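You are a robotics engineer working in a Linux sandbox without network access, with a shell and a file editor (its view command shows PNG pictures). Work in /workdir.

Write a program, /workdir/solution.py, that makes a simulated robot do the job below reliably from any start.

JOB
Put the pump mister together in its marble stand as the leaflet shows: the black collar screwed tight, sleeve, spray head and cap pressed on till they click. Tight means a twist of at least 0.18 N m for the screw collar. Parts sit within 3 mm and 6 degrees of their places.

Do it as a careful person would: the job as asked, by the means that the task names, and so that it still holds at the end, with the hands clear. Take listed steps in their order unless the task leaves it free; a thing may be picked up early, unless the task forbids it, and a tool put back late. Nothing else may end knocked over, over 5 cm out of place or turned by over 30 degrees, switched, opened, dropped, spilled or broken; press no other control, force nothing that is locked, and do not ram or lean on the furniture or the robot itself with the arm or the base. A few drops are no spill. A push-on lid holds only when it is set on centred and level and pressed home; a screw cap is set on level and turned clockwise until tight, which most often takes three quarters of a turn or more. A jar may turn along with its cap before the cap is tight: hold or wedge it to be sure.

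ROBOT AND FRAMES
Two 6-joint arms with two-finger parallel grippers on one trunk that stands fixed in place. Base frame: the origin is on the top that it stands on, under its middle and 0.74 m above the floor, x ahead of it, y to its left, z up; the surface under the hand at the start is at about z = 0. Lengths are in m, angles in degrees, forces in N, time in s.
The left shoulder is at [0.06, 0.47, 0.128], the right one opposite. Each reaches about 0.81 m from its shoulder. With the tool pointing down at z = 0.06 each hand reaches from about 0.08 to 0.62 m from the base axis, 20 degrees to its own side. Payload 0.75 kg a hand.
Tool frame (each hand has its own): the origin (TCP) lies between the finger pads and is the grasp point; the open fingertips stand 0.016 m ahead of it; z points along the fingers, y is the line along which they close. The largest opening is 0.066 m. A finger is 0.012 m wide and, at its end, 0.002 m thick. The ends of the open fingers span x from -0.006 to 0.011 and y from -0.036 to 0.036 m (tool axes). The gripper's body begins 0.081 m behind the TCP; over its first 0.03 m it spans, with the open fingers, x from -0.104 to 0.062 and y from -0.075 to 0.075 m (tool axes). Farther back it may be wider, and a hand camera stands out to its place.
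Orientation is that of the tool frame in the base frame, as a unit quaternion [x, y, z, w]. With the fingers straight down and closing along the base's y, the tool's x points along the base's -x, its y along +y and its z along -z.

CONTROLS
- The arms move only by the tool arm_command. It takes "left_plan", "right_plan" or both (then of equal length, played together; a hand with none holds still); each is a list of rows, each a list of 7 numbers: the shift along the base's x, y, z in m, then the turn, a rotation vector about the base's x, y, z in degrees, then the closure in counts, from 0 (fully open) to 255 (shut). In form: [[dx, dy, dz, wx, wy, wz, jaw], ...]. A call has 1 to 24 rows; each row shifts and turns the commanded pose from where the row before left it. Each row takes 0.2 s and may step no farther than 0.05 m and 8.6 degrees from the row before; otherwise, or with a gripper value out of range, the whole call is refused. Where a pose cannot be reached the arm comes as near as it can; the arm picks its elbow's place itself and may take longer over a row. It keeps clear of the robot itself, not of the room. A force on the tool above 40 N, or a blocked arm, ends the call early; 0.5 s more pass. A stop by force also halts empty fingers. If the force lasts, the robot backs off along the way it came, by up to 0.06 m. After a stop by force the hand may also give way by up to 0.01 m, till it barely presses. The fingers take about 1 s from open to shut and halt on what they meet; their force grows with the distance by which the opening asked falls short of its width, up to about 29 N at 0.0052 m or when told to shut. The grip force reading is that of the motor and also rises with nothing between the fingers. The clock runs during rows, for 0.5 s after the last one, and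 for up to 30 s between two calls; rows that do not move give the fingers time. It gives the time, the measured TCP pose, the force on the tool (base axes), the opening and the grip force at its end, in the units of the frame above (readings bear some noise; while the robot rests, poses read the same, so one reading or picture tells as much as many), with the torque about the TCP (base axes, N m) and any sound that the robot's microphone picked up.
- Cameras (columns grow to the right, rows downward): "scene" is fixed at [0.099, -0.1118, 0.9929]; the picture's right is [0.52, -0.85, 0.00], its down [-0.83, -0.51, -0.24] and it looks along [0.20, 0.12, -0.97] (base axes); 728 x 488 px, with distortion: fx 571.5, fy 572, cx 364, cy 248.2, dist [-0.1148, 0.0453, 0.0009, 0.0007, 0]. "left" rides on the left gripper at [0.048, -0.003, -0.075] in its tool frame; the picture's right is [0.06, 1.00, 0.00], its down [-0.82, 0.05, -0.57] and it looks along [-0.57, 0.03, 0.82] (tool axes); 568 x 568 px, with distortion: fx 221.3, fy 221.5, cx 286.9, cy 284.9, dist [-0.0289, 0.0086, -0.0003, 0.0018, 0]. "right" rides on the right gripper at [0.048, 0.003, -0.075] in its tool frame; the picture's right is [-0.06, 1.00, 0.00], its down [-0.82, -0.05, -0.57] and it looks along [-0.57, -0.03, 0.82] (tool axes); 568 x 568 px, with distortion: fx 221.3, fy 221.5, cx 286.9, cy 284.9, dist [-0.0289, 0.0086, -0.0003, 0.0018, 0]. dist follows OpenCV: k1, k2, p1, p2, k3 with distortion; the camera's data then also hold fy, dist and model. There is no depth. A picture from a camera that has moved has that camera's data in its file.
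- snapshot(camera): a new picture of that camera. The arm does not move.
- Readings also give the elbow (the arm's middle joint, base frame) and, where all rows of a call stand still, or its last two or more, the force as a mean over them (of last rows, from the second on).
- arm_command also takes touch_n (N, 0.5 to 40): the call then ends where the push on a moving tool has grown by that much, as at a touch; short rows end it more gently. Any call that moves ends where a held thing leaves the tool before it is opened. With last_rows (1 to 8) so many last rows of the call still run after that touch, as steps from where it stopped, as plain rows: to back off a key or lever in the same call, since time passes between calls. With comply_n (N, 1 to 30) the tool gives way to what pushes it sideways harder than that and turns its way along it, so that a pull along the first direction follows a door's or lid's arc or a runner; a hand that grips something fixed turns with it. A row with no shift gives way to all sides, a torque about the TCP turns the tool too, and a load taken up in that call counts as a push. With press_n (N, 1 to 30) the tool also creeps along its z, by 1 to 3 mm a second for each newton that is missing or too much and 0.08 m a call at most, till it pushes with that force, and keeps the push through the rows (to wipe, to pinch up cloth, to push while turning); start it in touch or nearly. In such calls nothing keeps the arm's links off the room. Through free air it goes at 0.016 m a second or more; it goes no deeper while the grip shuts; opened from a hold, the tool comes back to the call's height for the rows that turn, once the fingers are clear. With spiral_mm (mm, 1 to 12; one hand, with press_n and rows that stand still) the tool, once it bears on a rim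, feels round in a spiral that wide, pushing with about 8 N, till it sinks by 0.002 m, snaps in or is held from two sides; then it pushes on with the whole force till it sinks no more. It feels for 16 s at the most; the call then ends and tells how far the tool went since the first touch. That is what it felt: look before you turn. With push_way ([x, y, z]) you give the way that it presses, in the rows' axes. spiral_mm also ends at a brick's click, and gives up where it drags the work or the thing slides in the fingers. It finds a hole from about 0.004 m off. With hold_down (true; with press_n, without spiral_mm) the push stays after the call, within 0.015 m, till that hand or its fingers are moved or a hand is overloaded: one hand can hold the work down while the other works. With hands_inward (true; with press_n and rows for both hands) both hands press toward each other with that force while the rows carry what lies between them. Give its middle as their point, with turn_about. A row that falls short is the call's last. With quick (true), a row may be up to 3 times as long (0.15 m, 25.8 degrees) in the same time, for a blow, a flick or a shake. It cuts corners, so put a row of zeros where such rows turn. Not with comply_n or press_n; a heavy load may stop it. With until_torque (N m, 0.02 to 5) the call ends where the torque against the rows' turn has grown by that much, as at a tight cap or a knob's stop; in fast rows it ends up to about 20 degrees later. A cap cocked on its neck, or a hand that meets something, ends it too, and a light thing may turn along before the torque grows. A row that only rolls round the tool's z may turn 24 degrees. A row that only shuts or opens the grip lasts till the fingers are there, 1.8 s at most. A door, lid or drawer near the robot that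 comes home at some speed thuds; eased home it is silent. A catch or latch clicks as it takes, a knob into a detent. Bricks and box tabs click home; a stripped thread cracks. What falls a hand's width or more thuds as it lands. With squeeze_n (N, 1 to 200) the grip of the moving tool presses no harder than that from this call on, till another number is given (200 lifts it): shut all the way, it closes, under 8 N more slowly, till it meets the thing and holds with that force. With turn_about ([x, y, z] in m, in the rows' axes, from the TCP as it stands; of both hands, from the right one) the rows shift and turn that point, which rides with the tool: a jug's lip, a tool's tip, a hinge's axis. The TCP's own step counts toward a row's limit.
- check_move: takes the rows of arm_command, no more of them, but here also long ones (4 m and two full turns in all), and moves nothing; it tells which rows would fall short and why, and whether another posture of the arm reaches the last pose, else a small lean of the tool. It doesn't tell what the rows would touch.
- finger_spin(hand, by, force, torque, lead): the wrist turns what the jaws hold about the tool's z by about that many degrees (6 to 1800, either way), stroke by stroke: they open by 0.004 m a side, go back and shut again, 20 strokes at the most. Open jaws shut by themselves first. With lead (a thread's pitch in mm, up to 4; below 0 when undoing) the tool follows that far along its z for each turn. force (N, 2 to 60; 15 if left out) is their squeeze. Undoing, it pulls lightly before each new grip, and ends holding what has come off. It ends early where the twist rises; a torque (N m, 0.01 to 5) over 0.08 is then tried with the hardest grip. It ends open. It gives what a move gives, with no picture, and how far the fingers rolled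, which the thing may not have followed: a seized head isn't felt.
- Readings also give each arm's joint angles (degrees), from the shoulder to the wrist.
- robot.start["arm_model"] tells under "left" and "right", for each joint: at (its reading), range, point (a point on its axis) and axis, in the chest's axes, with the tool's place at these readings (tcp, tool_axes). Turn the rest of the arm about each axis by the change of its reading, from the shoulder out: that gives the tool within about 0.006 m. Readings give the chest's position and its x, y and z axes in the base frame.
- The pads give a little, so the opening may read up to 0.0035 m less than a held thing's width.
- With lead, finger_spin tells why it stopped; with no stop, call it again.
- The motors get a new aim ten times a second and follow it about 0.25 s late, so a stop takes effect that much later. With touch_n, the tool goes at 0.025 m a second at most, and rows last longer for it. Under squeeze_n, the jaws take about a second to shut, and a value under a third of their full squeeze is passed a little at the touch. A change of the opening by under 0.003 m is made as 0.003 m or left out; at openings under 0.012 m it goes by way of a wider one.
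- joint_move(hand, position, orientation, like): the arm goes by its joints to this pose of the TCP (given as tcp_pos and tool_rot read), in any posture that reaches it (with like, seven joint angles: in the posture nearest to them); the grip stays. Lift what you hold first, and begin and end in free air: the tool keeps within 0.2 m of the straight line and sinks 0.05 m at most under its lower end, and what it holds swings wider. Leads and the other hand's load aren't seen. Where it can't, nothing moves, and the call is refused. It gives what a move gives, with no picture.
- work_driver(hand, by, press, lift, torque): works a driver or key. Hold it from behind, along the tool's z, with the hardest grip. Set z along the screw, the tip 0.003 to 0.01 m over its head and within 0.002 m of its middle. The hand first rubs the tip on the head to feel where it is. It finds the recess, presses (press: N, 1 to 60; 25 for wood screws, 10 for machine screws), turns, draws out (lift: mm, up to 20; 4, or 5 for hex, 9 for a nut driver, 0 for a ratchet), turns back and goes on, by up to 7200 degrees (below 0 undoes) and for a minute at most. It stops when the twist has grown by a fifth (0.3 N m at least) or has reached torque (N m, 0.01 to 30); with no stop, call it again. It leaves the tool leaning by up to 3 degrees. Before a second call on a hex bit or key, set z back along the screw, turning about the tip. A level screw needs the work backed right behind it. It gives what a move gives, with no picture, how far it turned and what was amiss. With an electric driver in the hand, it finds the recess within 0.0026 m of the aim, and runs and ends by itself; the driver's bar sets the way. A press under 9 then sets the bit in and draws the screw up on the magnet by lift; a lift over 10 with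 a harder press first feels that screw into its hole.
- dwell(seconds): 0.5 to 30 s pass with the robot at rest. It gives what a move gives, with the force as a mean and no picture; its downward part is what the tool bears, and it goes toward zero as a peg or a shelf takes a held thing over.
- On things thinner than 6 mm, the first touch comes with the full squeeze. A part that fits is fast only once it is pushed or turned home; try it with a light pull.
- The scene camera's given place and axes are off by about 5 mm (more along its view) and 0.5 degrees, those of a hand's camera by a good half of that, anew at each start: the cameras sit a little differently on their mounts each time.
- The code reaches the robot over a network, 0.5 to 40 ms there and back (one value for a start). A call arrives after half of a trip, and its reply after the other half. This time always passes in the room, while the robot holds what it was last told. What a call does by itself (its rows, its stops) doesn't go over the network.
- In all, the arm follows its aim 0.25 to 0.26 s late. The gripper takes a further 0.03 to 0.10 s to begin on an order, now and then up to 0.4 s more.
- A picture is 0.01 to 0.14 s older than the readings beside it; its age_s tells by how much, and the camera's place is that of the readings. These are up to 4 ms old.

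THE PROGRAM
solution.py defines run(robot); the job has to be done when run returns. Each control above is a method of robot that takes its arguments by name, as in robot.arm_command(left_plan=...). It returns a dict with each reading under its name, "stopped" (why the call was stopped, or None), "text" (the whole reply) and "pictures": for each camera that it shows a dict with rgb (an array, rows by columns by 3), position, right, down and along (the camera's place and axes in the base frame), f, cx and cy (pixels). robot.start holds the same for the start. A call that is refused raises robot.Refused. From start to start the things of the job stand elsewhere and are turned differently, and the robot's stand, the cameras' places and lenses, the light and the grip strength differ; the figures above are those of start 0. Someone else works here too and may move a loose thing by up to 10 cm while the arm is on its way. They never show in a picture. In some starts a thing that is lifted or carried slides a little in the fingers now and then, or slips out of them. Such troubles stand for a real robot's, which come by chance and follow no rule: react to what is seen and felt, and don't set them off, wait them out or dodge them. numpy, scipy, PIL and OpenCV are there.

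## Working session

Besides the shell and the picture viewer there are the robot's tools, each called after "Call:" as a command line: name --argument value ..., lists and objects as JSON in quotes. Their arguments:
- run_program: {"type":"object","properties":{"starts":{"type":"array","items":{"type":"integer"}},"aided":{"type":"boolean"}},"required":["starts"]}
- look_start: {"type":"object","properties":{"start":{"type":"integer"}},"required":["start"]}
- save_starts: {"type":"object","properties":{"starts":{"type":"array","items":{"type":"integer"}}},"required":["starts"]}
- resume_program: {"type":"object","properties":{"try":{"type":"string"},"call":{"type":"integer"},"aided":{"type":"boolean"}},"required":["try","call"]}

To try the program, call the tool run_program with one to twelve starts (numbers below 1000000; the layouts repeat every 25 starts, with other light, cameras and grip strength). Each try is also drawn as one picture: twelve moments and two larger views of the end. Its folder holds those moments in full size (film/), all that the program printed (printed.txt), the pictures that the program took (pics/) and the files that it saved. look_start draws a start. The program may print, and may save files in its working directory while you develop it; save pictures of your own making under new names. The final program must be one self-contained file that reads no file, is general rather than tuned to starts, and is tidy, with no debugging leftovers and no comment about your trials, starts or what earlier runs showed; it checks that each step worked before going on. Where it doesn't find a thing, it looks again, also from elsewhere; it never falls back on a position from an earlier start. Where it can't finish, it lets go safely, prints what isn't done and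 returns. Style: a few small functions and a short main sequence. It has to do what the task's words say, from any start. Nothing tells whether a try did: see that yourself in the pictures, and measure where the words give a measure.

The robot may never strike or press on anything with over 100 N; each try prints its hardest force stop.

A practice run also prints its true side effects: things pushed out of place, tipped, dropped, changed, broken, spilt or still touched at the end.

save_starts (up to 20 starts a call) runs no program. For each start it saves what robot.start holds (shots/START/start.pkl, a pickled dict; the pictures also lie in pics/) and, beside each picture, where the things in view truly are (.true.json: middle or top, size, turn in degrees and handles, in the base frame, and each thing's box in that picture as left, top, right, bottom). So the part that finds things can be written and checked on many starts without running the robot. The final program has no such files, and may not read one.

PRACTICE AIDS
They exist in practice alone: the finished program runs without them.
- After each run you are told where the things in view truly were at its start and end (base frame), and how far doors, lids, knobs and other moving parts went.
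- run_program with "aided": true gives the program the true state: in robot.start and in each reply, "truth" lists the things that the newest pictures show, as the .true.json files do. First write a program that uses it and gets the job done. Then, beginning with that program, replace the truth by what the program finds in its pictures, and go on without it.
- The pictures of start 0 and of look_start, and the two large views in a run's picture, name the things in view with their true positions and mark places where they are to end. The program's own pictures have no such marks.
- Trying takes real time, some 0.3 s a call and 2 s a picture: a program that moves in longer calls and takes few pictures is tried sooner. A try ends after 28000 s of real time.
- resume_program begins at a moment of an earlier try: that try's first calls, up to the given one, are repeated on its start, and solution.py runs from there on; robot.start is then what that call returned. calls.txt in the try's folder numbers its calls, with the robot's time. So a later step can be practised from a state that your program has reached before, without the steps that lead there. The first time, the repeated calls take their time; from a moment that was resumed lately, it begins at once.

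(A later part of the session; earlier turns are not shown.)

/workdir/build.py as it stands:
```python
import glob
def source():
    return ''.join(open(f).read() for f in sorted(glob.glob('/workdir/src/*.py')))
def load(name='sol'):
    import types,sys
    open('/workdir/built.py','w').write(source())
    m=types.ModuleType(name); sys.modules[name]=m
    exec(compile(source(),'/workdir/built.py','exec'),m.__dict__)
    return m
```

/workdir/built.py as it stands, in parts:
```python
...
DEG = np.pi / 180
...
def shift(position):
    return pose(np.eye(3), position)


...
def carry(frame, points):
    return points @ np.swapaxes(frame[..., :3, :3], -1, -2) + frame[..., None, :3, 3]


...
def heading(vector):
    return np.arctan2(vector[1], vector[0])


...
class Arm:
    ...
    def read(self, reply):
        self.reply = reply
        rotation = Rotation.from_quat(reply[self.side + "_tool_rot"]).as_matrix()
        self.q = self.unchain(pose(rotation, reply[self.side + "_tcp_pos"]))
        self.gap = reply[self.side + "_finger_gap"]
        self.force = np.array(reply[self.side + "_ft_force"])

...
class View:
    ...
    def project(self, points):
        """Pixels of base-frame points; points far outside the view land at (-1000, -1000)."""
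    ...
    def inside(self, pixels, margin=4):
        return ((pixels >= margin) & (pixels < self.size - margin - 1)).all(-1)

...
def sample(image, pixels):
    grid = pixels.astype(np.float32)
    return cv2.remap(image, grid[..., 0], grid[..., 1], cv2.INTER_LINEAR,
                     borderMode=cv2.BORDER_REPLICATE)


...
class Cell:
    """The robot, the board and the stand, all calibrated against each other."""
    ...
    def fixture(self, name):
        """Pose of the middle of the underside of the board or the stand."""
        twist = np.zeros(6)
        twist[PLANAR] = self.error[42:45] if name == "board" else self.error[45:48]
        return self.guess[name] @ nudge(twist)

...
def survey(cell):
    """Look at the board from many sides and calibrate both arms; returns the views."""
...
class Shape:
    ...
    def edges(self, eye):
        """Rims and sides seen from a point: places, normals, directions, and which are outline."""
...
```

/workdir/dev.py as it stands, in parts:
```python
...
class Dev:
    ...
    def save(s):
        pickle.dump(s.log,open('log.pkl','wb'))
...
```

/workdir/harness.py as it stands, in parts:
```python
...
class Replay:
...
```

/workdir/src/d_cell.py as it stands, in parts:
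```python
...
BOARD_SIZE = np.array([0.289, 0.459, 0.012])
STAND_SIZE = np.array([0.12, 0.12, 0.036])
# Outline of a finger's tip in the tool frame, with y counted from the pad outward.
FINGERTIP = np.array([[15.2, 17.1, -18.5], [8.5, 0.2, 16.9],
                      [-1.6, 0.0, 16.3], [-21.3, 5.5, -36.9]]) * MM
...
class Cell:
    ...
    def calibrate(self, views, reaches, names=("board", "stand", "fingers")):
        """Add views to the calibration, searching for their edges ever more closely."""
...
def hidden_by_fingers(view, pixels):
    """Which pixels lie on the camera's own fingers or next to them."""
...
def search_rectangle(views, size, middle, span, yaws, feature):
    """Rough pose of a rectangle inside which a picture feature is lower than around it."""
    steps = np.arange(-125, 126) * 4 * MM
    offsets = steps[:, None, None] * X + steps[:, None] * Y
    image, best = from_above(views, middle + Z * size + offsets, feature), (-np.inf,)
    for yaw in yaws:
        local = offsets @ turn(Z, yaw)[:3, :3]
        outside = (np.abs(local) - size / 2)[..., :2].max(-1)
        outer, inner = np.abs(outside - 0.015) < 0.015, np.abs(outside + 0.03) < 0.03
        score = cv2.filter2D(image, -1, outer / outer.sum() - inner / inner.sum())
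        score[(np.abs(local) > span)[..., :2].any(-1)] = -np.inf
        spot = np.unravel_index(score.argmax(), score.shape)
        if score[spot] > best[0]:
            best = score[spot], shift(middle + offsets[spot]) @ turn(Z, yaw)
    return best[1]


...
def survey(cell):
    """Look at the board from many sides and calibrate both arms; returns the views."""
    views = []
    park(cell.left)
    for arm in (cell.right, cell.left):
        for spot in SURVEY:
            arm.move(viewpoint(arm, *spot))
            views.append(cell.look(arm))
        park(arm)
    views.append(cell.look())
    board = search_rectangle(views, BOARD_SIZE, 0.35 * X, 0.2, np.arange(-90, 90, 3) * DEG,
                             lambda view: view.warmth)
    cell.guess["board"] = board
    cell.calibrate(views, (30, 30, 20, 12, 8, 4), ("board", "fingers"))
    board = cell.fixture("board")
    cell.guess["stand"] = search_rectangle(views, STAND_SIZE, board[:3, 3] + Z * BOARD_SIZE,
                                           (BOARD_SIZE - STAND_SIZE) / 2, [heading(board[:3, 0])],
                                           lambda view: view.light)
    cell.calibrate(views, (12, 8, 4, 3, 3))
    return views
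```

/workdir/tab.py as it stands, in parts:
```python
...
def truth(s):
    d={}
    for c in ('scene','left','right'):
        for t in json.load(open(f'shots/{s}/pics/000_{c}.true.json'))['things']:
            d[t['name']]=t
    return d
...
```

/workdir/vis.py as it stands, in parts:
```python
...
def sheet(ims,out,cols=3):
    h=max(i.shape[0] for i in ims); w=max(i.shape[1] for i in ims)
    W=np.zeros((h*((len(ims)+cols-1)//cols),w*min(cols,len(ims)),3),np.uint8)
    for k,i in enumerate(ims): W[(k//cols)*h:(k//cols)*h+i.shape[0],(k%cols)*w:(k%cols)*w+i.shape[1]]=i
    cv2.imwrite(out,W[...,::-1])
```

Call:
run_program --starts '[7,9,14,16,23,29,33]' --aided true

```text
start 7: the program ran to its end; ended at 50 s after 36 calls; force stops 0; side effects: none; picture: runs/009_start7/film.png
truly, at the start (base frame, m): square mister bottle middle [0.124, 0.032, 0.022], turned -137.0 degrees; neck bush middle [0.367, 0.157, 0.02], turned -103.0 degrees; spray pump middle [0.425, 0.065, 0.07], turned 90.0 degrees; screw collar middle [0.169, -0.268, 0.014], turned 92.0 degrees; gold sleeve middle [0.447, -0.046, 0.03], turned -60.0 degrees; spray head middle [0.384, -0.337, 0.008], turned 43.0 degrees; tall mister cap middle [0.471, -0.121, 0.041], turned -83.0 degrees; marble mister stand middle [0.34, -0.06, 0.03], turned -90.0 degrees; mister work board middle [0.35, -0.06, 0.049], turned -90.0 degrees; mister leaflet middle [0.61, -0.06, 0.133], turned -90.0 degrees; black sock tray middle [0.285, -0.525, 0.018], turned -90.0 degrees
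truly, at the end (base frame, m): square mister bottle middle [0.124, 0.032, 0.022], turned -137.0 degrees; neck bush middle [0.367, 0.157, 0.02], turned -103.0 degrees; spray pump middle [0.425, 0.065, 0.07], turned 90.0 degrees; screw collar middle [0.169, -0.268, 0.014], turned 92.0 degrees; gold sleeve middle [0.447, -0.046, 0.03], turned -60.0 degrees; spray head middle [0.384, -0.337, 0.008], turned 43.0 degrees; tall mister cap middle [0.471, -0.121, 0.041], turned -83.0 degrees; black sock tray middle [0.285, -0.525, 0.018], turned -90.0 degrees; marble mister stand middle [0.34, -0.06, 0.03], turned -90.0 degrees; mister work board middle [0.35, -0.06, 0.049], turned -90.0 degrees

start 9: the program ran to its end; ended at 49 s after 36 calls; force stops 0; side effects: none; picture: runs/009_start9/film.png
truly, at the start (base frame, m): square mister bottle middle [0.22, 0.093, 0.056], turned 86.0 degrees; neck bush middle [0.482, 0.037, 0.02], turned -141.0 degrees; spray pump middle [0.425, 0.065, 0.07], turned 90.0 degrees; screw collar middle [0.168, -0.081, 0.015], turned 80.0 degrees; gold sleeve middle [0.385, -0.183, 0.03], turned 134.0 degrees; spray head middle [0.236, -0.195, 0.02], turned -118.0 degrees; tall mister cap middle [0.46, -0.138, 0.041], turned 152.0 degrees; marble mister stand middle [0.34, -0.06, 0.03], turned -90.0 degrees; mister work board middle [0.35, -0.06, 0.049], turned -90.0 degrees; mister leaflet middle [0.614, -0.051, 0.133], turned -90.0 degrees; black sock tray middle [0.285, -0.525, 0.018], turned -90.0 degrees
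truly, at the end (base frame, m): square mister bottle middle [0.22, 0.093, 0.056], turned 86.0 degrees; neck bush middle [0.482, 0.037, 0.02], turned -141.0 degrees; spray pump middle [0.425, 0.065, 0.07], turned 90.0 degrees; screw collar middle [0.168, -0.081, 0.015], turned 80.0 degrees; gold sleeve middle [0.385, -0.183, 0.03], turned 134.0 degrees; spray head middle [0.236, -0.195, 0.02], turned -118.0 degrees; tall mister cap middle [0.46, -0.138, 0.041], turned 152.0 degrees; black sock tray middle [0.285, -0.525, 0.018], turned -90.0 degrees; marble mister stand middle [0.34, -0.06, 0.03], turned -90.0 degrees; mister work board middle [0.35, -0.06, 0.049], turned -90.0 degrees

start 14: the program ran to its end; ended at 49 s after 36 calls; force stops 0; side effects: none; picture: runs/009_start14/film.png
truly, at the start (base frame, m): square mister bottle middle [0.322, 0.208, 0.048], turned 129.0 degrees; neck bush middle [0.467, 0.126, 0.02], turned 30.0 degrees; spray pump middle [0.425, 0.065, 0.07], turned 90.0 degrees; screw collar middle [0.243, 0.003, 0.027], turned 117.0 degrees; gold sleeve middle [0.368, -0.166, 0.03], turned 179.0 degrees; spray head middle [0.312, 0.062, 0.02], turned 60.0 degrees; tall mister cap middle [0.453, -0.047, 0.041], turned -138.0 degrees; marble mister stand middle [0.34, -0.06, 0.03], turned -90.0 degrees; mister work board middle [0.35, -0.06, 0.049], turned -90.0 degrees; mister leaflet middle [0.614, -0.044, 0.133], turned -91.0 degrees; black sock tray middle [0.285, -0.525, 0.018], turned -90.0 degrees
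truly, at the end (base frame, m): square mister bottle middle [0.322, 0.208, 0.048], turned 129.0 degrees; neck bush middle [0.467, 0.126, 0.02], turned 30.0 degrees; spray pump middle [0.425, 0.065, 0.07], turned 90.0 degrees; screw collar middle [0.243, 0.003, 0.027], turned 117.0 degrees; gold sleeve middle [0.368, -0.166, 0.03], turned 179.0 degrees; spray head middle [0.312, 0.062, 0.02], turned 60.0 degrees; tall mister cap middle [0.453, -0.047, 0.041], turned -138.0 degrees; black sock tray middle [0.285, -0.525, 0.018], turned -90.0 degrees; marble mister stand middle [0.34, -0.06, 0.03], turned -90.0 degrees; mister work board middle [0.35, -0.06, 0.049], turned -90.0 degrees

start 16: the program ran to its end; ended at 50 s after 36 calls; force stops 0; side effects: none; picture: runs/009_start16/film.png
truly, at the start (base frame, m): square mister bottle middle [0.297, 0.199, 0.044], turned -99.0 degrees; neck bush middle [0.37, 0.049, 0.02], turned -42.0 degrees; spray pump middle [0.425, 0.065, 0.07], turned 90.0 degrees; screw collar middle [0.232, -0.25, 0.027], turned 17.0 degrees; gold sleeve middle [0.393, -0.232, 0.03], turned 33.0 degrees; spray head middle [0.239, -0.348, 0.007], turned -173.0 degrees; tall mister cap middle [0.326, -0.163, 0.041], turned -18.0 degrees; marble mister stand middle [0.34, -0.06, 0.03], turned -90.0 degrees; mister work board middle [0.35, -0.06, 0.049], turned -90.0 degrees; mister leaflet middle [0.613, -0.09, 0.133], turned -90.0 degrees; black sock tray middle [0.285, -0.525, 0.018], turned -90.0 degrees
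truly, at the end (base frame, m): square mister bottle middle [0.297, 0.199, 0.044], turned -99.0 degrees; neck bush middle [0.37, 0.049, 0.02], turned -42.0 degrees; spray pump middle [0.425, 0.065, 0.07], turned 90.0 degrees; screw collar middle [0.232, -0.25, 0.027], turned 17.0 degrees; gold sleeve middle [0.393, -0.232, 0.03], turned 33.0 degrees; spray head middle [0.239, -0.348, 0.007], turned -173.0 degrees; tall mister cap middle [0.326, -0.163, 0.041], turned -18.0 degrees; black sock tray middle [0.285, -0.525, 0.018], turned -90.0 degrees; marble mister stand middle [0.34, -0.06, 0.03], turned -90.0 degrees; mister work board middle [0.35, -0.06, 0.049], turned -90.0 degrees

start 23: the program ran to its end; ended at 49 s after 36 calls; force stops 0; side effects: none; picture: runs/009_start23/film.png
truly, at the start (base frame, m): square mister bottle middle [0.198, 0.219, 0.022], turned -154.0 degrees; neck bush middle [0.387, 0.15, 0.02], turned -150.0 degrees; spray pump middle [0.425, 0.065, 0.07], turned 90.0 degrees; screw collar middle [0.328, -0.333, 0.015], turned 9.0 degrees; gold sleeve middle [0.468, -0.269, 0.03], turned -78.0 degrees; spray head middle [0.414, -0.342, 0.008], turned 30.0 degrees; tall mister cap middle [0.481, 0.055, 0.041], turned 90.0 degrees; marble mister stand middle [0.34, -0.06, 0.03], turned -90.0 degrees; mister work board middle [0.35, -0.06, 0.049], turned -90.0 degrees; mister leaflet middle [0.615, -0.073, 0.133], turned -90.0 degrees; black sock tray middle [0.285, -0.525, 0.018], turned -90.0 degrees
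truly, at the end (base frame, m): square mister bottle middle [0.198, 0.219, 0.022], turned -154.0 degrees; neck bush middle [0.387, 0.15, 0.02], turned -150.0 degrees; spray pump middle [0.425, 0.065, 0.07], turned 90.0 degrees; screw collar middle [0.328, -0.333, 0.015], turned 9.0 degrees; gold sleeve middle [0.468, -0.269, 0.03], turned -78.0 degrees; spray head middle [0.414, -0.342, 0.008], turned 30.0 degrees; tall mister cap middle [0.481, 0.055, 0.041], turned 90.0 degrees; black sock tray middle [0.285, -0.525, 0.018], turned -90.0 degrees; marble mister stand middle [0.34, -0.06, 0.03], turned -90.0 degrees; mister work board middle [0.35, -0.06, 0.049], turned -90.0 degrees

start 29: the program ran to its end; ended at 49 s after 36 calls; force stops 0; side effects: none; picture: runs/009_start29/film.png
truly, at the start (base frame, m): square mister bottle middle [0.312, 0.243, 0.022], turned -146.0 degrees; neck bush middle [0.434, -0.03, 0.02], turned 100.0 degrees; spray pump middle [0.425, 0.065, 0.07], turned 90.0 degrees; screw collar middle [0.282, 0.087, 0.027], turned 49.0 degrees; gold sleeve middle [0.377, 0.041, 0.03], turned 178.0 degrees; spray head middle [0.299, -0.323, 0.008], turned 105.0 degrees; tall mister cap middle [0.38, -0.16, 0.041], turned 71.0 degrees; marble mister stand middle [0.34, -0.06, 0.03], turned -90.0 degrees; mister work board middle [0.35, -0.06, 0.049], turned -90.0 degrees; mister leaflet middle [0.61, -0.06, 0.133], turned -90.0 degrees
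truly, at the end (base frame, m): square mister bottle middle [0.312, 0.243, 0.022], turned -146.0 degrees; neck bush middle [0.434, -0.03, 0.02], turned 100.0 degrees; spray pump middle [0.425, 0.065, 0.07], turned 90.0 degrees; screw collar middle [0.282, 0.087, 0.027], turned 49.0 degrees; gold sleeve middle [0.377, 0.041, 0.03], turned 178.0 degrees; spray head middle [0.299, -0.323, 0.008], turned 105.0 degrees; tall mister cap middle [0.38, -0.16, 0.041], turned 71.0 degrees; black sock tray middle [0.285, -0.525, 0.018], turned -90.0 degrees; marble mister stand middle [0.34, -0.06, 0.03], turned -90.0 degrees; mister work board middle [0.35, -0.06, 0.049], turned -90.0 degrees

start 33: the program ran to its end; ended at 50 s after 36 calls; force stops 0; side effects: none; picture: runs/009_start33/film.png
truly, at the start (base frame, m): square mister bottle middle [0.303, 0.25, 0.022], turned 98.0 degrees; neck bush middle [0.48, -0.071, 0.02], turned -171.0 degrees; spray pump middle [0.425, 0.065, 0.07], turned 90.0 degrees; screw collar middle [0.248, -0.245, 0.027], turned 16.0 degrees; gold sleeve middle [0.434, -0.023, 0.03], turned 85.0 degrees; spray head middle [0.305, 0.059, 0.02], turned -24.0 degrees; tall mister cap middle [0.38, -0.235, 0.041], turned -96.0 degrees; marble mister stand middle [0.34, -0.06, 0.03], turned -90.0 degrees; mister work board middle [0.35, -0.06, 0.049], turned -90.0 degrees; mister leaflet middle [0.615, -0.073, 0.133], turned -90.0 degrees
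truly, at the end (base frame, m): square mister bottle middle [0.303, 0.25, 0.022], turned 98.0 degrees; neck bush middle [0.48, -0.071, 0.02], turned -171.0 degrees; spray pump middle [0.425, 0.065, 0.07], turned 90.0 degrees; screw collar middle [0.248, -0.245, 0.027], turned 16.0 degrees; gold sleeve middle [0.434, -0.023, 0.03], turned 85.0 degrees; spray head middle [0.305, 0.059, 0.02], turned -24.0 degrees; tall mister cap middle [0.38, -0.235, 0.041], turned -96.0 degrees; black sock tray middle [0.285, -0.525, 0.018], turned -90.0 degrees; marble mister stand middle [0.34, -0.06, 0.03], turned -90.0 degrees; mister work board middle [0.35, -0.06, 0.049], turned -90.0 degrees
```

```bash
cd /workdir; cat runs/009*/dev.txt
```

```text
board [350.15 -58.56   0.  ] 0.22283137897046443
stand [340.06 -88.6   12.  ] 0.4160403558224126
calls 37 real 41
board [354.59 -59.91   0.  ] -0.14186227651437464
stand [344.74 -78.88  12.  ] -0.07786521121544485
calls 37 real 41
board [347.59 -62.51   0.  ] -0.4428493680621466
stand [337.4  -62.25  12.  ] -0.22705547160927556
calls 37 real 41
board [353.01 -56.58   0.  ] 0.5275514285219652
stand [343.36 -83.28  12.  ] 0.7358204123758862
calls 37 real 40
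board [348.71 -62.35   0.  ] -0.6418585511200848
stand [338.54 -63.06  12.  ] -0.33541064343878435
calls 37 real 39
board [348.89 -61.22   0.  ] 0.1271106156476531
stand [338.73 -60.86  12.  ] 0.28577863548199
calls 37 real 38
board [347.78 -55.78   0.  ] 0.2344745686997714
stand [337.67 -56.2   12.  ] 0.5430766613293793
calls 37 real 41
```

```bash
cd /workdir; cat > t1.py <<'E'
import build,pickle,numpy as np,time,cv2,harness,vis
S=build.load(); globals().update(S.__dict__)
np.set_printoptions(precision=2,suppress=True,linewidth=160)
ims=[]
f0=S.cv2.filter2D; last=[]
def f(im,d,k,**kw):
    r=f0(im,d,k,**kw)
    last[:]=[cv2.resize(np.clip((x-x.min())/np.ptp(x)*255,0,255).astype(np.uint8),(400,400))[...,None].repeat(3,2) for x in (im[85:-85,85:-85],k[85:-85,85:-85],r[85:-85,85:-85])]
    return r
S.cv2.filter2D=f
for run in ('009_start7','009_start16'):
    c=Cell(harness.Replay('runs/'+run)); views=survey(c); ims+=last
    print(c.guess['stand'][:3,3],c.fixture('stand')[:3,3])
vis.sheet(ims,'v/a.png',3)
E
python3 t1.py
```

```text
[ 0.33 -0.06  0.01] [ 0.34 -0.06  0.01]
[ 0.34 -0.08  0.01] [ 0.34 -0.08  0.01]
```

View /workdir/v/a.png

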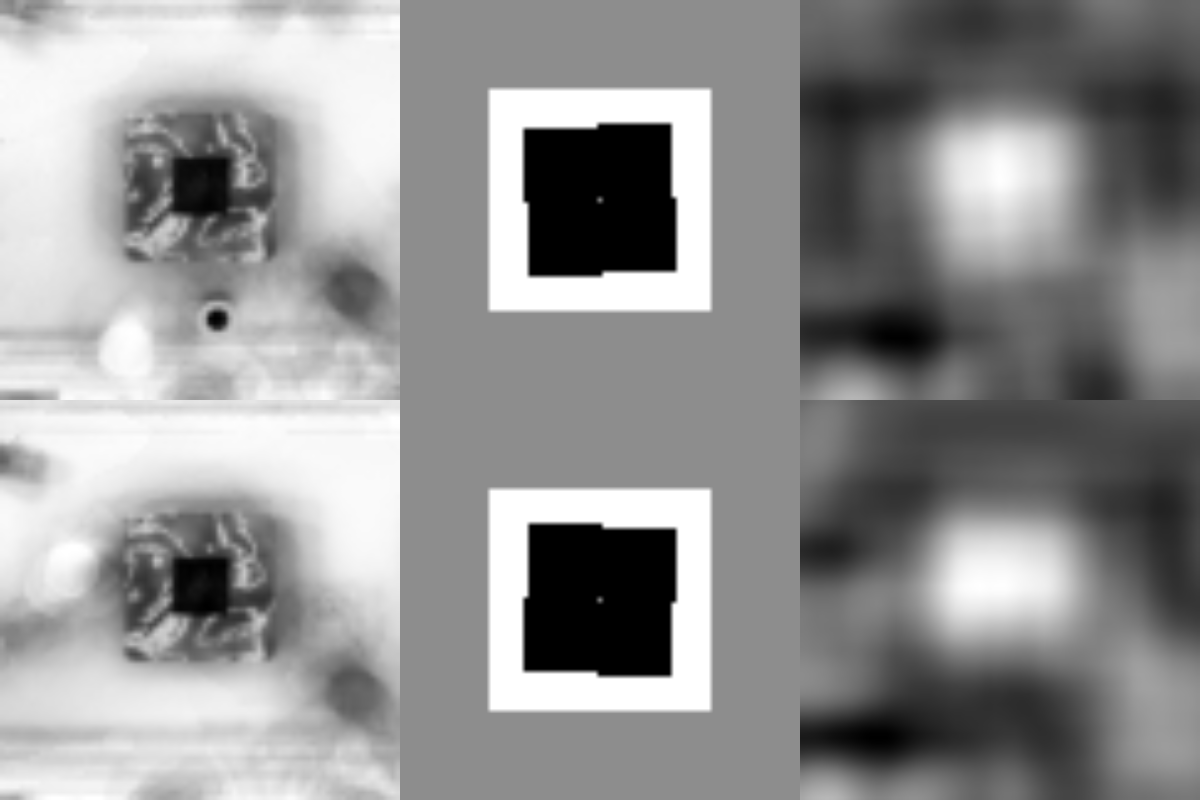

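```bash
cd /workdir; python3 - <<'E'
s=open('src/d_cell.py').read()
a=s.index('    board = cell.fixture("board")'); b=s.index('    cell.calibrate(views, (12')
s=s[:a]+'''    stand = cell.fixture("board") @ shift(Z * BOARD_SIZE)
    for size, span in ((STAND_SIZE, (BOARD_SIZE - STAND_SIZE) / 2), (POCKET_SIZE, 0.04)):
        stand = search_rectangle(views, size, stand[:3, 3], span, [heading(stand[:3, 0])],
                                 lambda view: view.light)
    cell.guess["stand"] = stand
'''+s[b:]
s=s.replace("(12, 8, 4, 3, 3)","(8, 4, 3, 3)")
s=s.replace("STAND_SIZE = np.array([0.12, 0.12, 0.036])\n","STAND_SIZE = np.array([0.12, 0.12, 0.036])\nPOCKET_SIZE = np.array([0.045, 0.045, 0.036])\n")
s=s.replace("np.abs(outside - 0.015) < 0.015, np.abs(outside + 0.03) < 0.03","np.abs(outside - 0.01) < 0.01, np.abs(outside + 0.03) < 0.03")
open('src/d_cell.py','w').write(s)
E
cat > common.py <<'E'
import build,pickle,numpy as np,time,cv2,harness,vis,os,sys,glob
S=build.load(); globals().update({k:v for k,v in S.__dict__.items() if not k.startswith('__')})
np.set_printoptions(precision=2,suppress=True,linewidth=170)
NAMES={'bottle':"square mister bottle",'bush':"neck bush",'pump':"spray pump",'collar':"screw collar",'sleeve':"gold sleeve",'head':"spray head",'cap':"tall mister cap",'stand':"marble mister stand"}
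def overlay(sh,T,V,size=300,c=None,h=None):
    c=carry(T,sh.middle)[0] if c is None else c
    u=V.project(c); h=h or int(max(15,221*max(sh.height,2*sh.radius)*.85/np.linalg.norm(c-V.eye)))
    u=np.round(u); im=cv2.resize(cv2.getRectSubPix(V.rgb,(2*h+1,2*h+1),tuple(u)),(size,size),interpolation=cv2.INTER_CUBIC)
    im=(255*np.clip(im/np.percentile(im,99.5),0,1)**.7).astype(np.uint8)
    dots(im,sh,T,V,u,h,size)
    return im
def dots(im,sh,T,V,u,h,size):
    p,o,t,ol,ho=sh.edges(carry(inv(T),V.eye)[0]); px=(V.project(carry(T,p))-u+h+.5)*size/(2*h+1)-.5
    for q,a,b in zip(px,ol,ho): cv2.circle(im,tuple(int(round(x)) for x in q),1,(0,255,0) if a else (0,255,255) if b else (255,0,0),-1)
SURVEYS=sorted(glob.glob('/workdir/runs/00[79]_start*'))
E
cat > t1.py <<'E'
from common import *
from PIL import Image,ImageDraw
acc={k:[] for k in list(NAMES)+['table','board','holder']}
for run in SURVEYS:
    r=harness.Replay(run); c=Cell(r); views=survey(c); B=c.fixture('board')
    print(run[-8:],carry(inv(B),c.fixture('stand')[:3,3])[0]*1000,(heading(c.fixture('stand')[:3,0])-heading(B[:3,0]))/DEG)
    g=np.stack(np.meshgrid(np.linspace(-.13,.13,20),np.linspace(-.21,.21,30),[.012]),-1).reshape(-1,3); g=g[np.abs(g[:,:2]).max(1)>.09]
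    G=carry(B,g); gt=np.c_[np.random.uniform(.1,.45,300),np.random.choice([-1,1],300)*np.random.uniform(.26,.33,300)-.06,np.zeros(300)]
    for v in views[:16]:
        def col(P):
            px=v.project(P); ok=v.inside(px)&~hidden_by_fingers(v,px); return sample(v.rgb,px[None])[0][ok]
        b=col(G); w=np.median(b,0); acc['board'].append(b[::10]/w); acc['table'].append(col(gt)[::5]/w)
        acc['holder'].append(col(carry(B,np.random.uniform([.068,.118,.03],[.082,.132,.07],(10,3))))/w)
        for k,n in NAMES.items():
            t=r.truth[n]; sz=np.array(t['size']); cc=np.array(t['centre'])-[.35,-.06,0]; rad=sz.min()*.28
            P=cc+np.random.uniform(-1,1,(12,3))*rad
            if t['tilt']==0: P[:6,2]=t['foot_top_z'][1]
            if k=='pump': P[:,2]=.106
            acc[k].append(col(carry(B,P))/w)
pickle.dump(acc,open('colours.pkl','wb'))
W=Image.new('RGB',(1500,750),'white'); d=ImageDraw.Draw(W)
cols=dict(bottle='teal',bush='orangered',pump='blue',collar='black',sleeve='gold',head='hotpink',cap='cyan',stand='gray',table='tan',board='lime',holder='brown')
for k in ['table','board','stand','holder']+list(NAMES)[:-1]:
    A=np.concatenate(acc[k]); L=np.log(A+.03); a=L[:,0]-L[:,1]; b=L[:,1]-L[:,2]; l=L.mean(1)
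    print(k,len(A),*[np.percentile(x,(10,25,50,75,90)) for x in (a,b,l)])
    for x,y,z in zip(a,b,l):
        d.ellipse([375+x*300-1,500-y*400-1,375+x*300+1,500-y*400+1],fill=cols[k]); h=np.hypot(x,y); d.ellipse([800+h*500-1,250-z*220-1,800+h*500+1,250-z*220+1],fill=cols[k])
W.save('v/a.png')
E
python3 t1.py
```

```text
7_start0 [-10.05   0.16  12.  ] 0.20037292500941117
_start11 [-10.14   0.12  12.  ] 0.07894237855230503
7_start3 [-9.78 -0.07 12.  ] 0.0988427313091557
_start14 [-10.34  -0.02  12.  ] 0.06311293840336075
_start16 [-9.88 -0.07 12.  ] -0.03272970882233733
_start23 [-10.19   0.19  12.  ] 0.215435729528764
_start29 [-9.91 -0.13 12.  ] 0.15406219917454114
_start33 [-10.16  -0.82  12.  ] 0.30476107415849396
9_start7 [-10.16   0.39  12.  ] 0.15694287346009408
9_start9 [-10.11  -0.38  12.  ] 0.3101013521196561
table 4695 [0.12 0.15 0.16 0.17 0.18] [0.18 0.23 0.25 0.27 0.29] [-0.2  -0.02  0.05  0.11  0.16]
board 4883 [-0.01 -0.01 -0.    0.01  0.04] [-0.01 -0.    0.    0.01  0.05] [-0.36 -0.07  0.03  0.09  0.13]
stand 1627 [-0.01 -0.    0.01  0.02  0.02] [-0.03 -0.01 -0.    0.01  0.02] [-1.64 -1.25 -0.9  -0.62 -0.49]
holder 1193 [0.22 0.23 0.24 0.26 0.27] [0.33 0.34 0.36 0.37 0.38] [-0.65 -0.58 -0.51 -0.41 -0.34]
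bottle 957 [-0.67 -0.59 -0.52 -0.44 -0.22] [-0.    0.01  0.03  0.05  0.09] [-0.65 -0.53 -0.33 -0.09  0.09]
bush 1444 [0.26 0.56 0.62 0.71 0.81] [0.35 0.55 0.67 0.82 1.06] [-1.49 -1.15 -0.75 -0.52 -0.38]
pump 1357 [0.01 0.01 0.02 0.02 0.03] [0.   0.01 0.02 0.02 0.03] [0.09 0.17 0.29 0.34 0.39]
collar 913 [-0.    0.01  0.02  0.05  0.09] [-0.04 -0.03 -0.02  0.01  0.08] [-1.66 -1.26 -1.01 -0.81 -0.59]
sleeve 1307 [0.17 0.19 0.2  0.22 0.27] [0.38 0.45 0.49 0.55 0.68] [-1.43 -0.97 -0.54 -0.35 -0.17]
head 1112 [0.34 0.39 0.42 0.45 0.49] [-0.12 -0.11 -0.1  -0.06  0.01] [-0.5  -0.3   0.04  0.16  0.21]
cap 1309 [0.01 0.01 0.02 0.02 0.03] [0.01 0.01 0.01 0.02 0.03] [-0.08  0.09  0.35  0.44  0.48]
```

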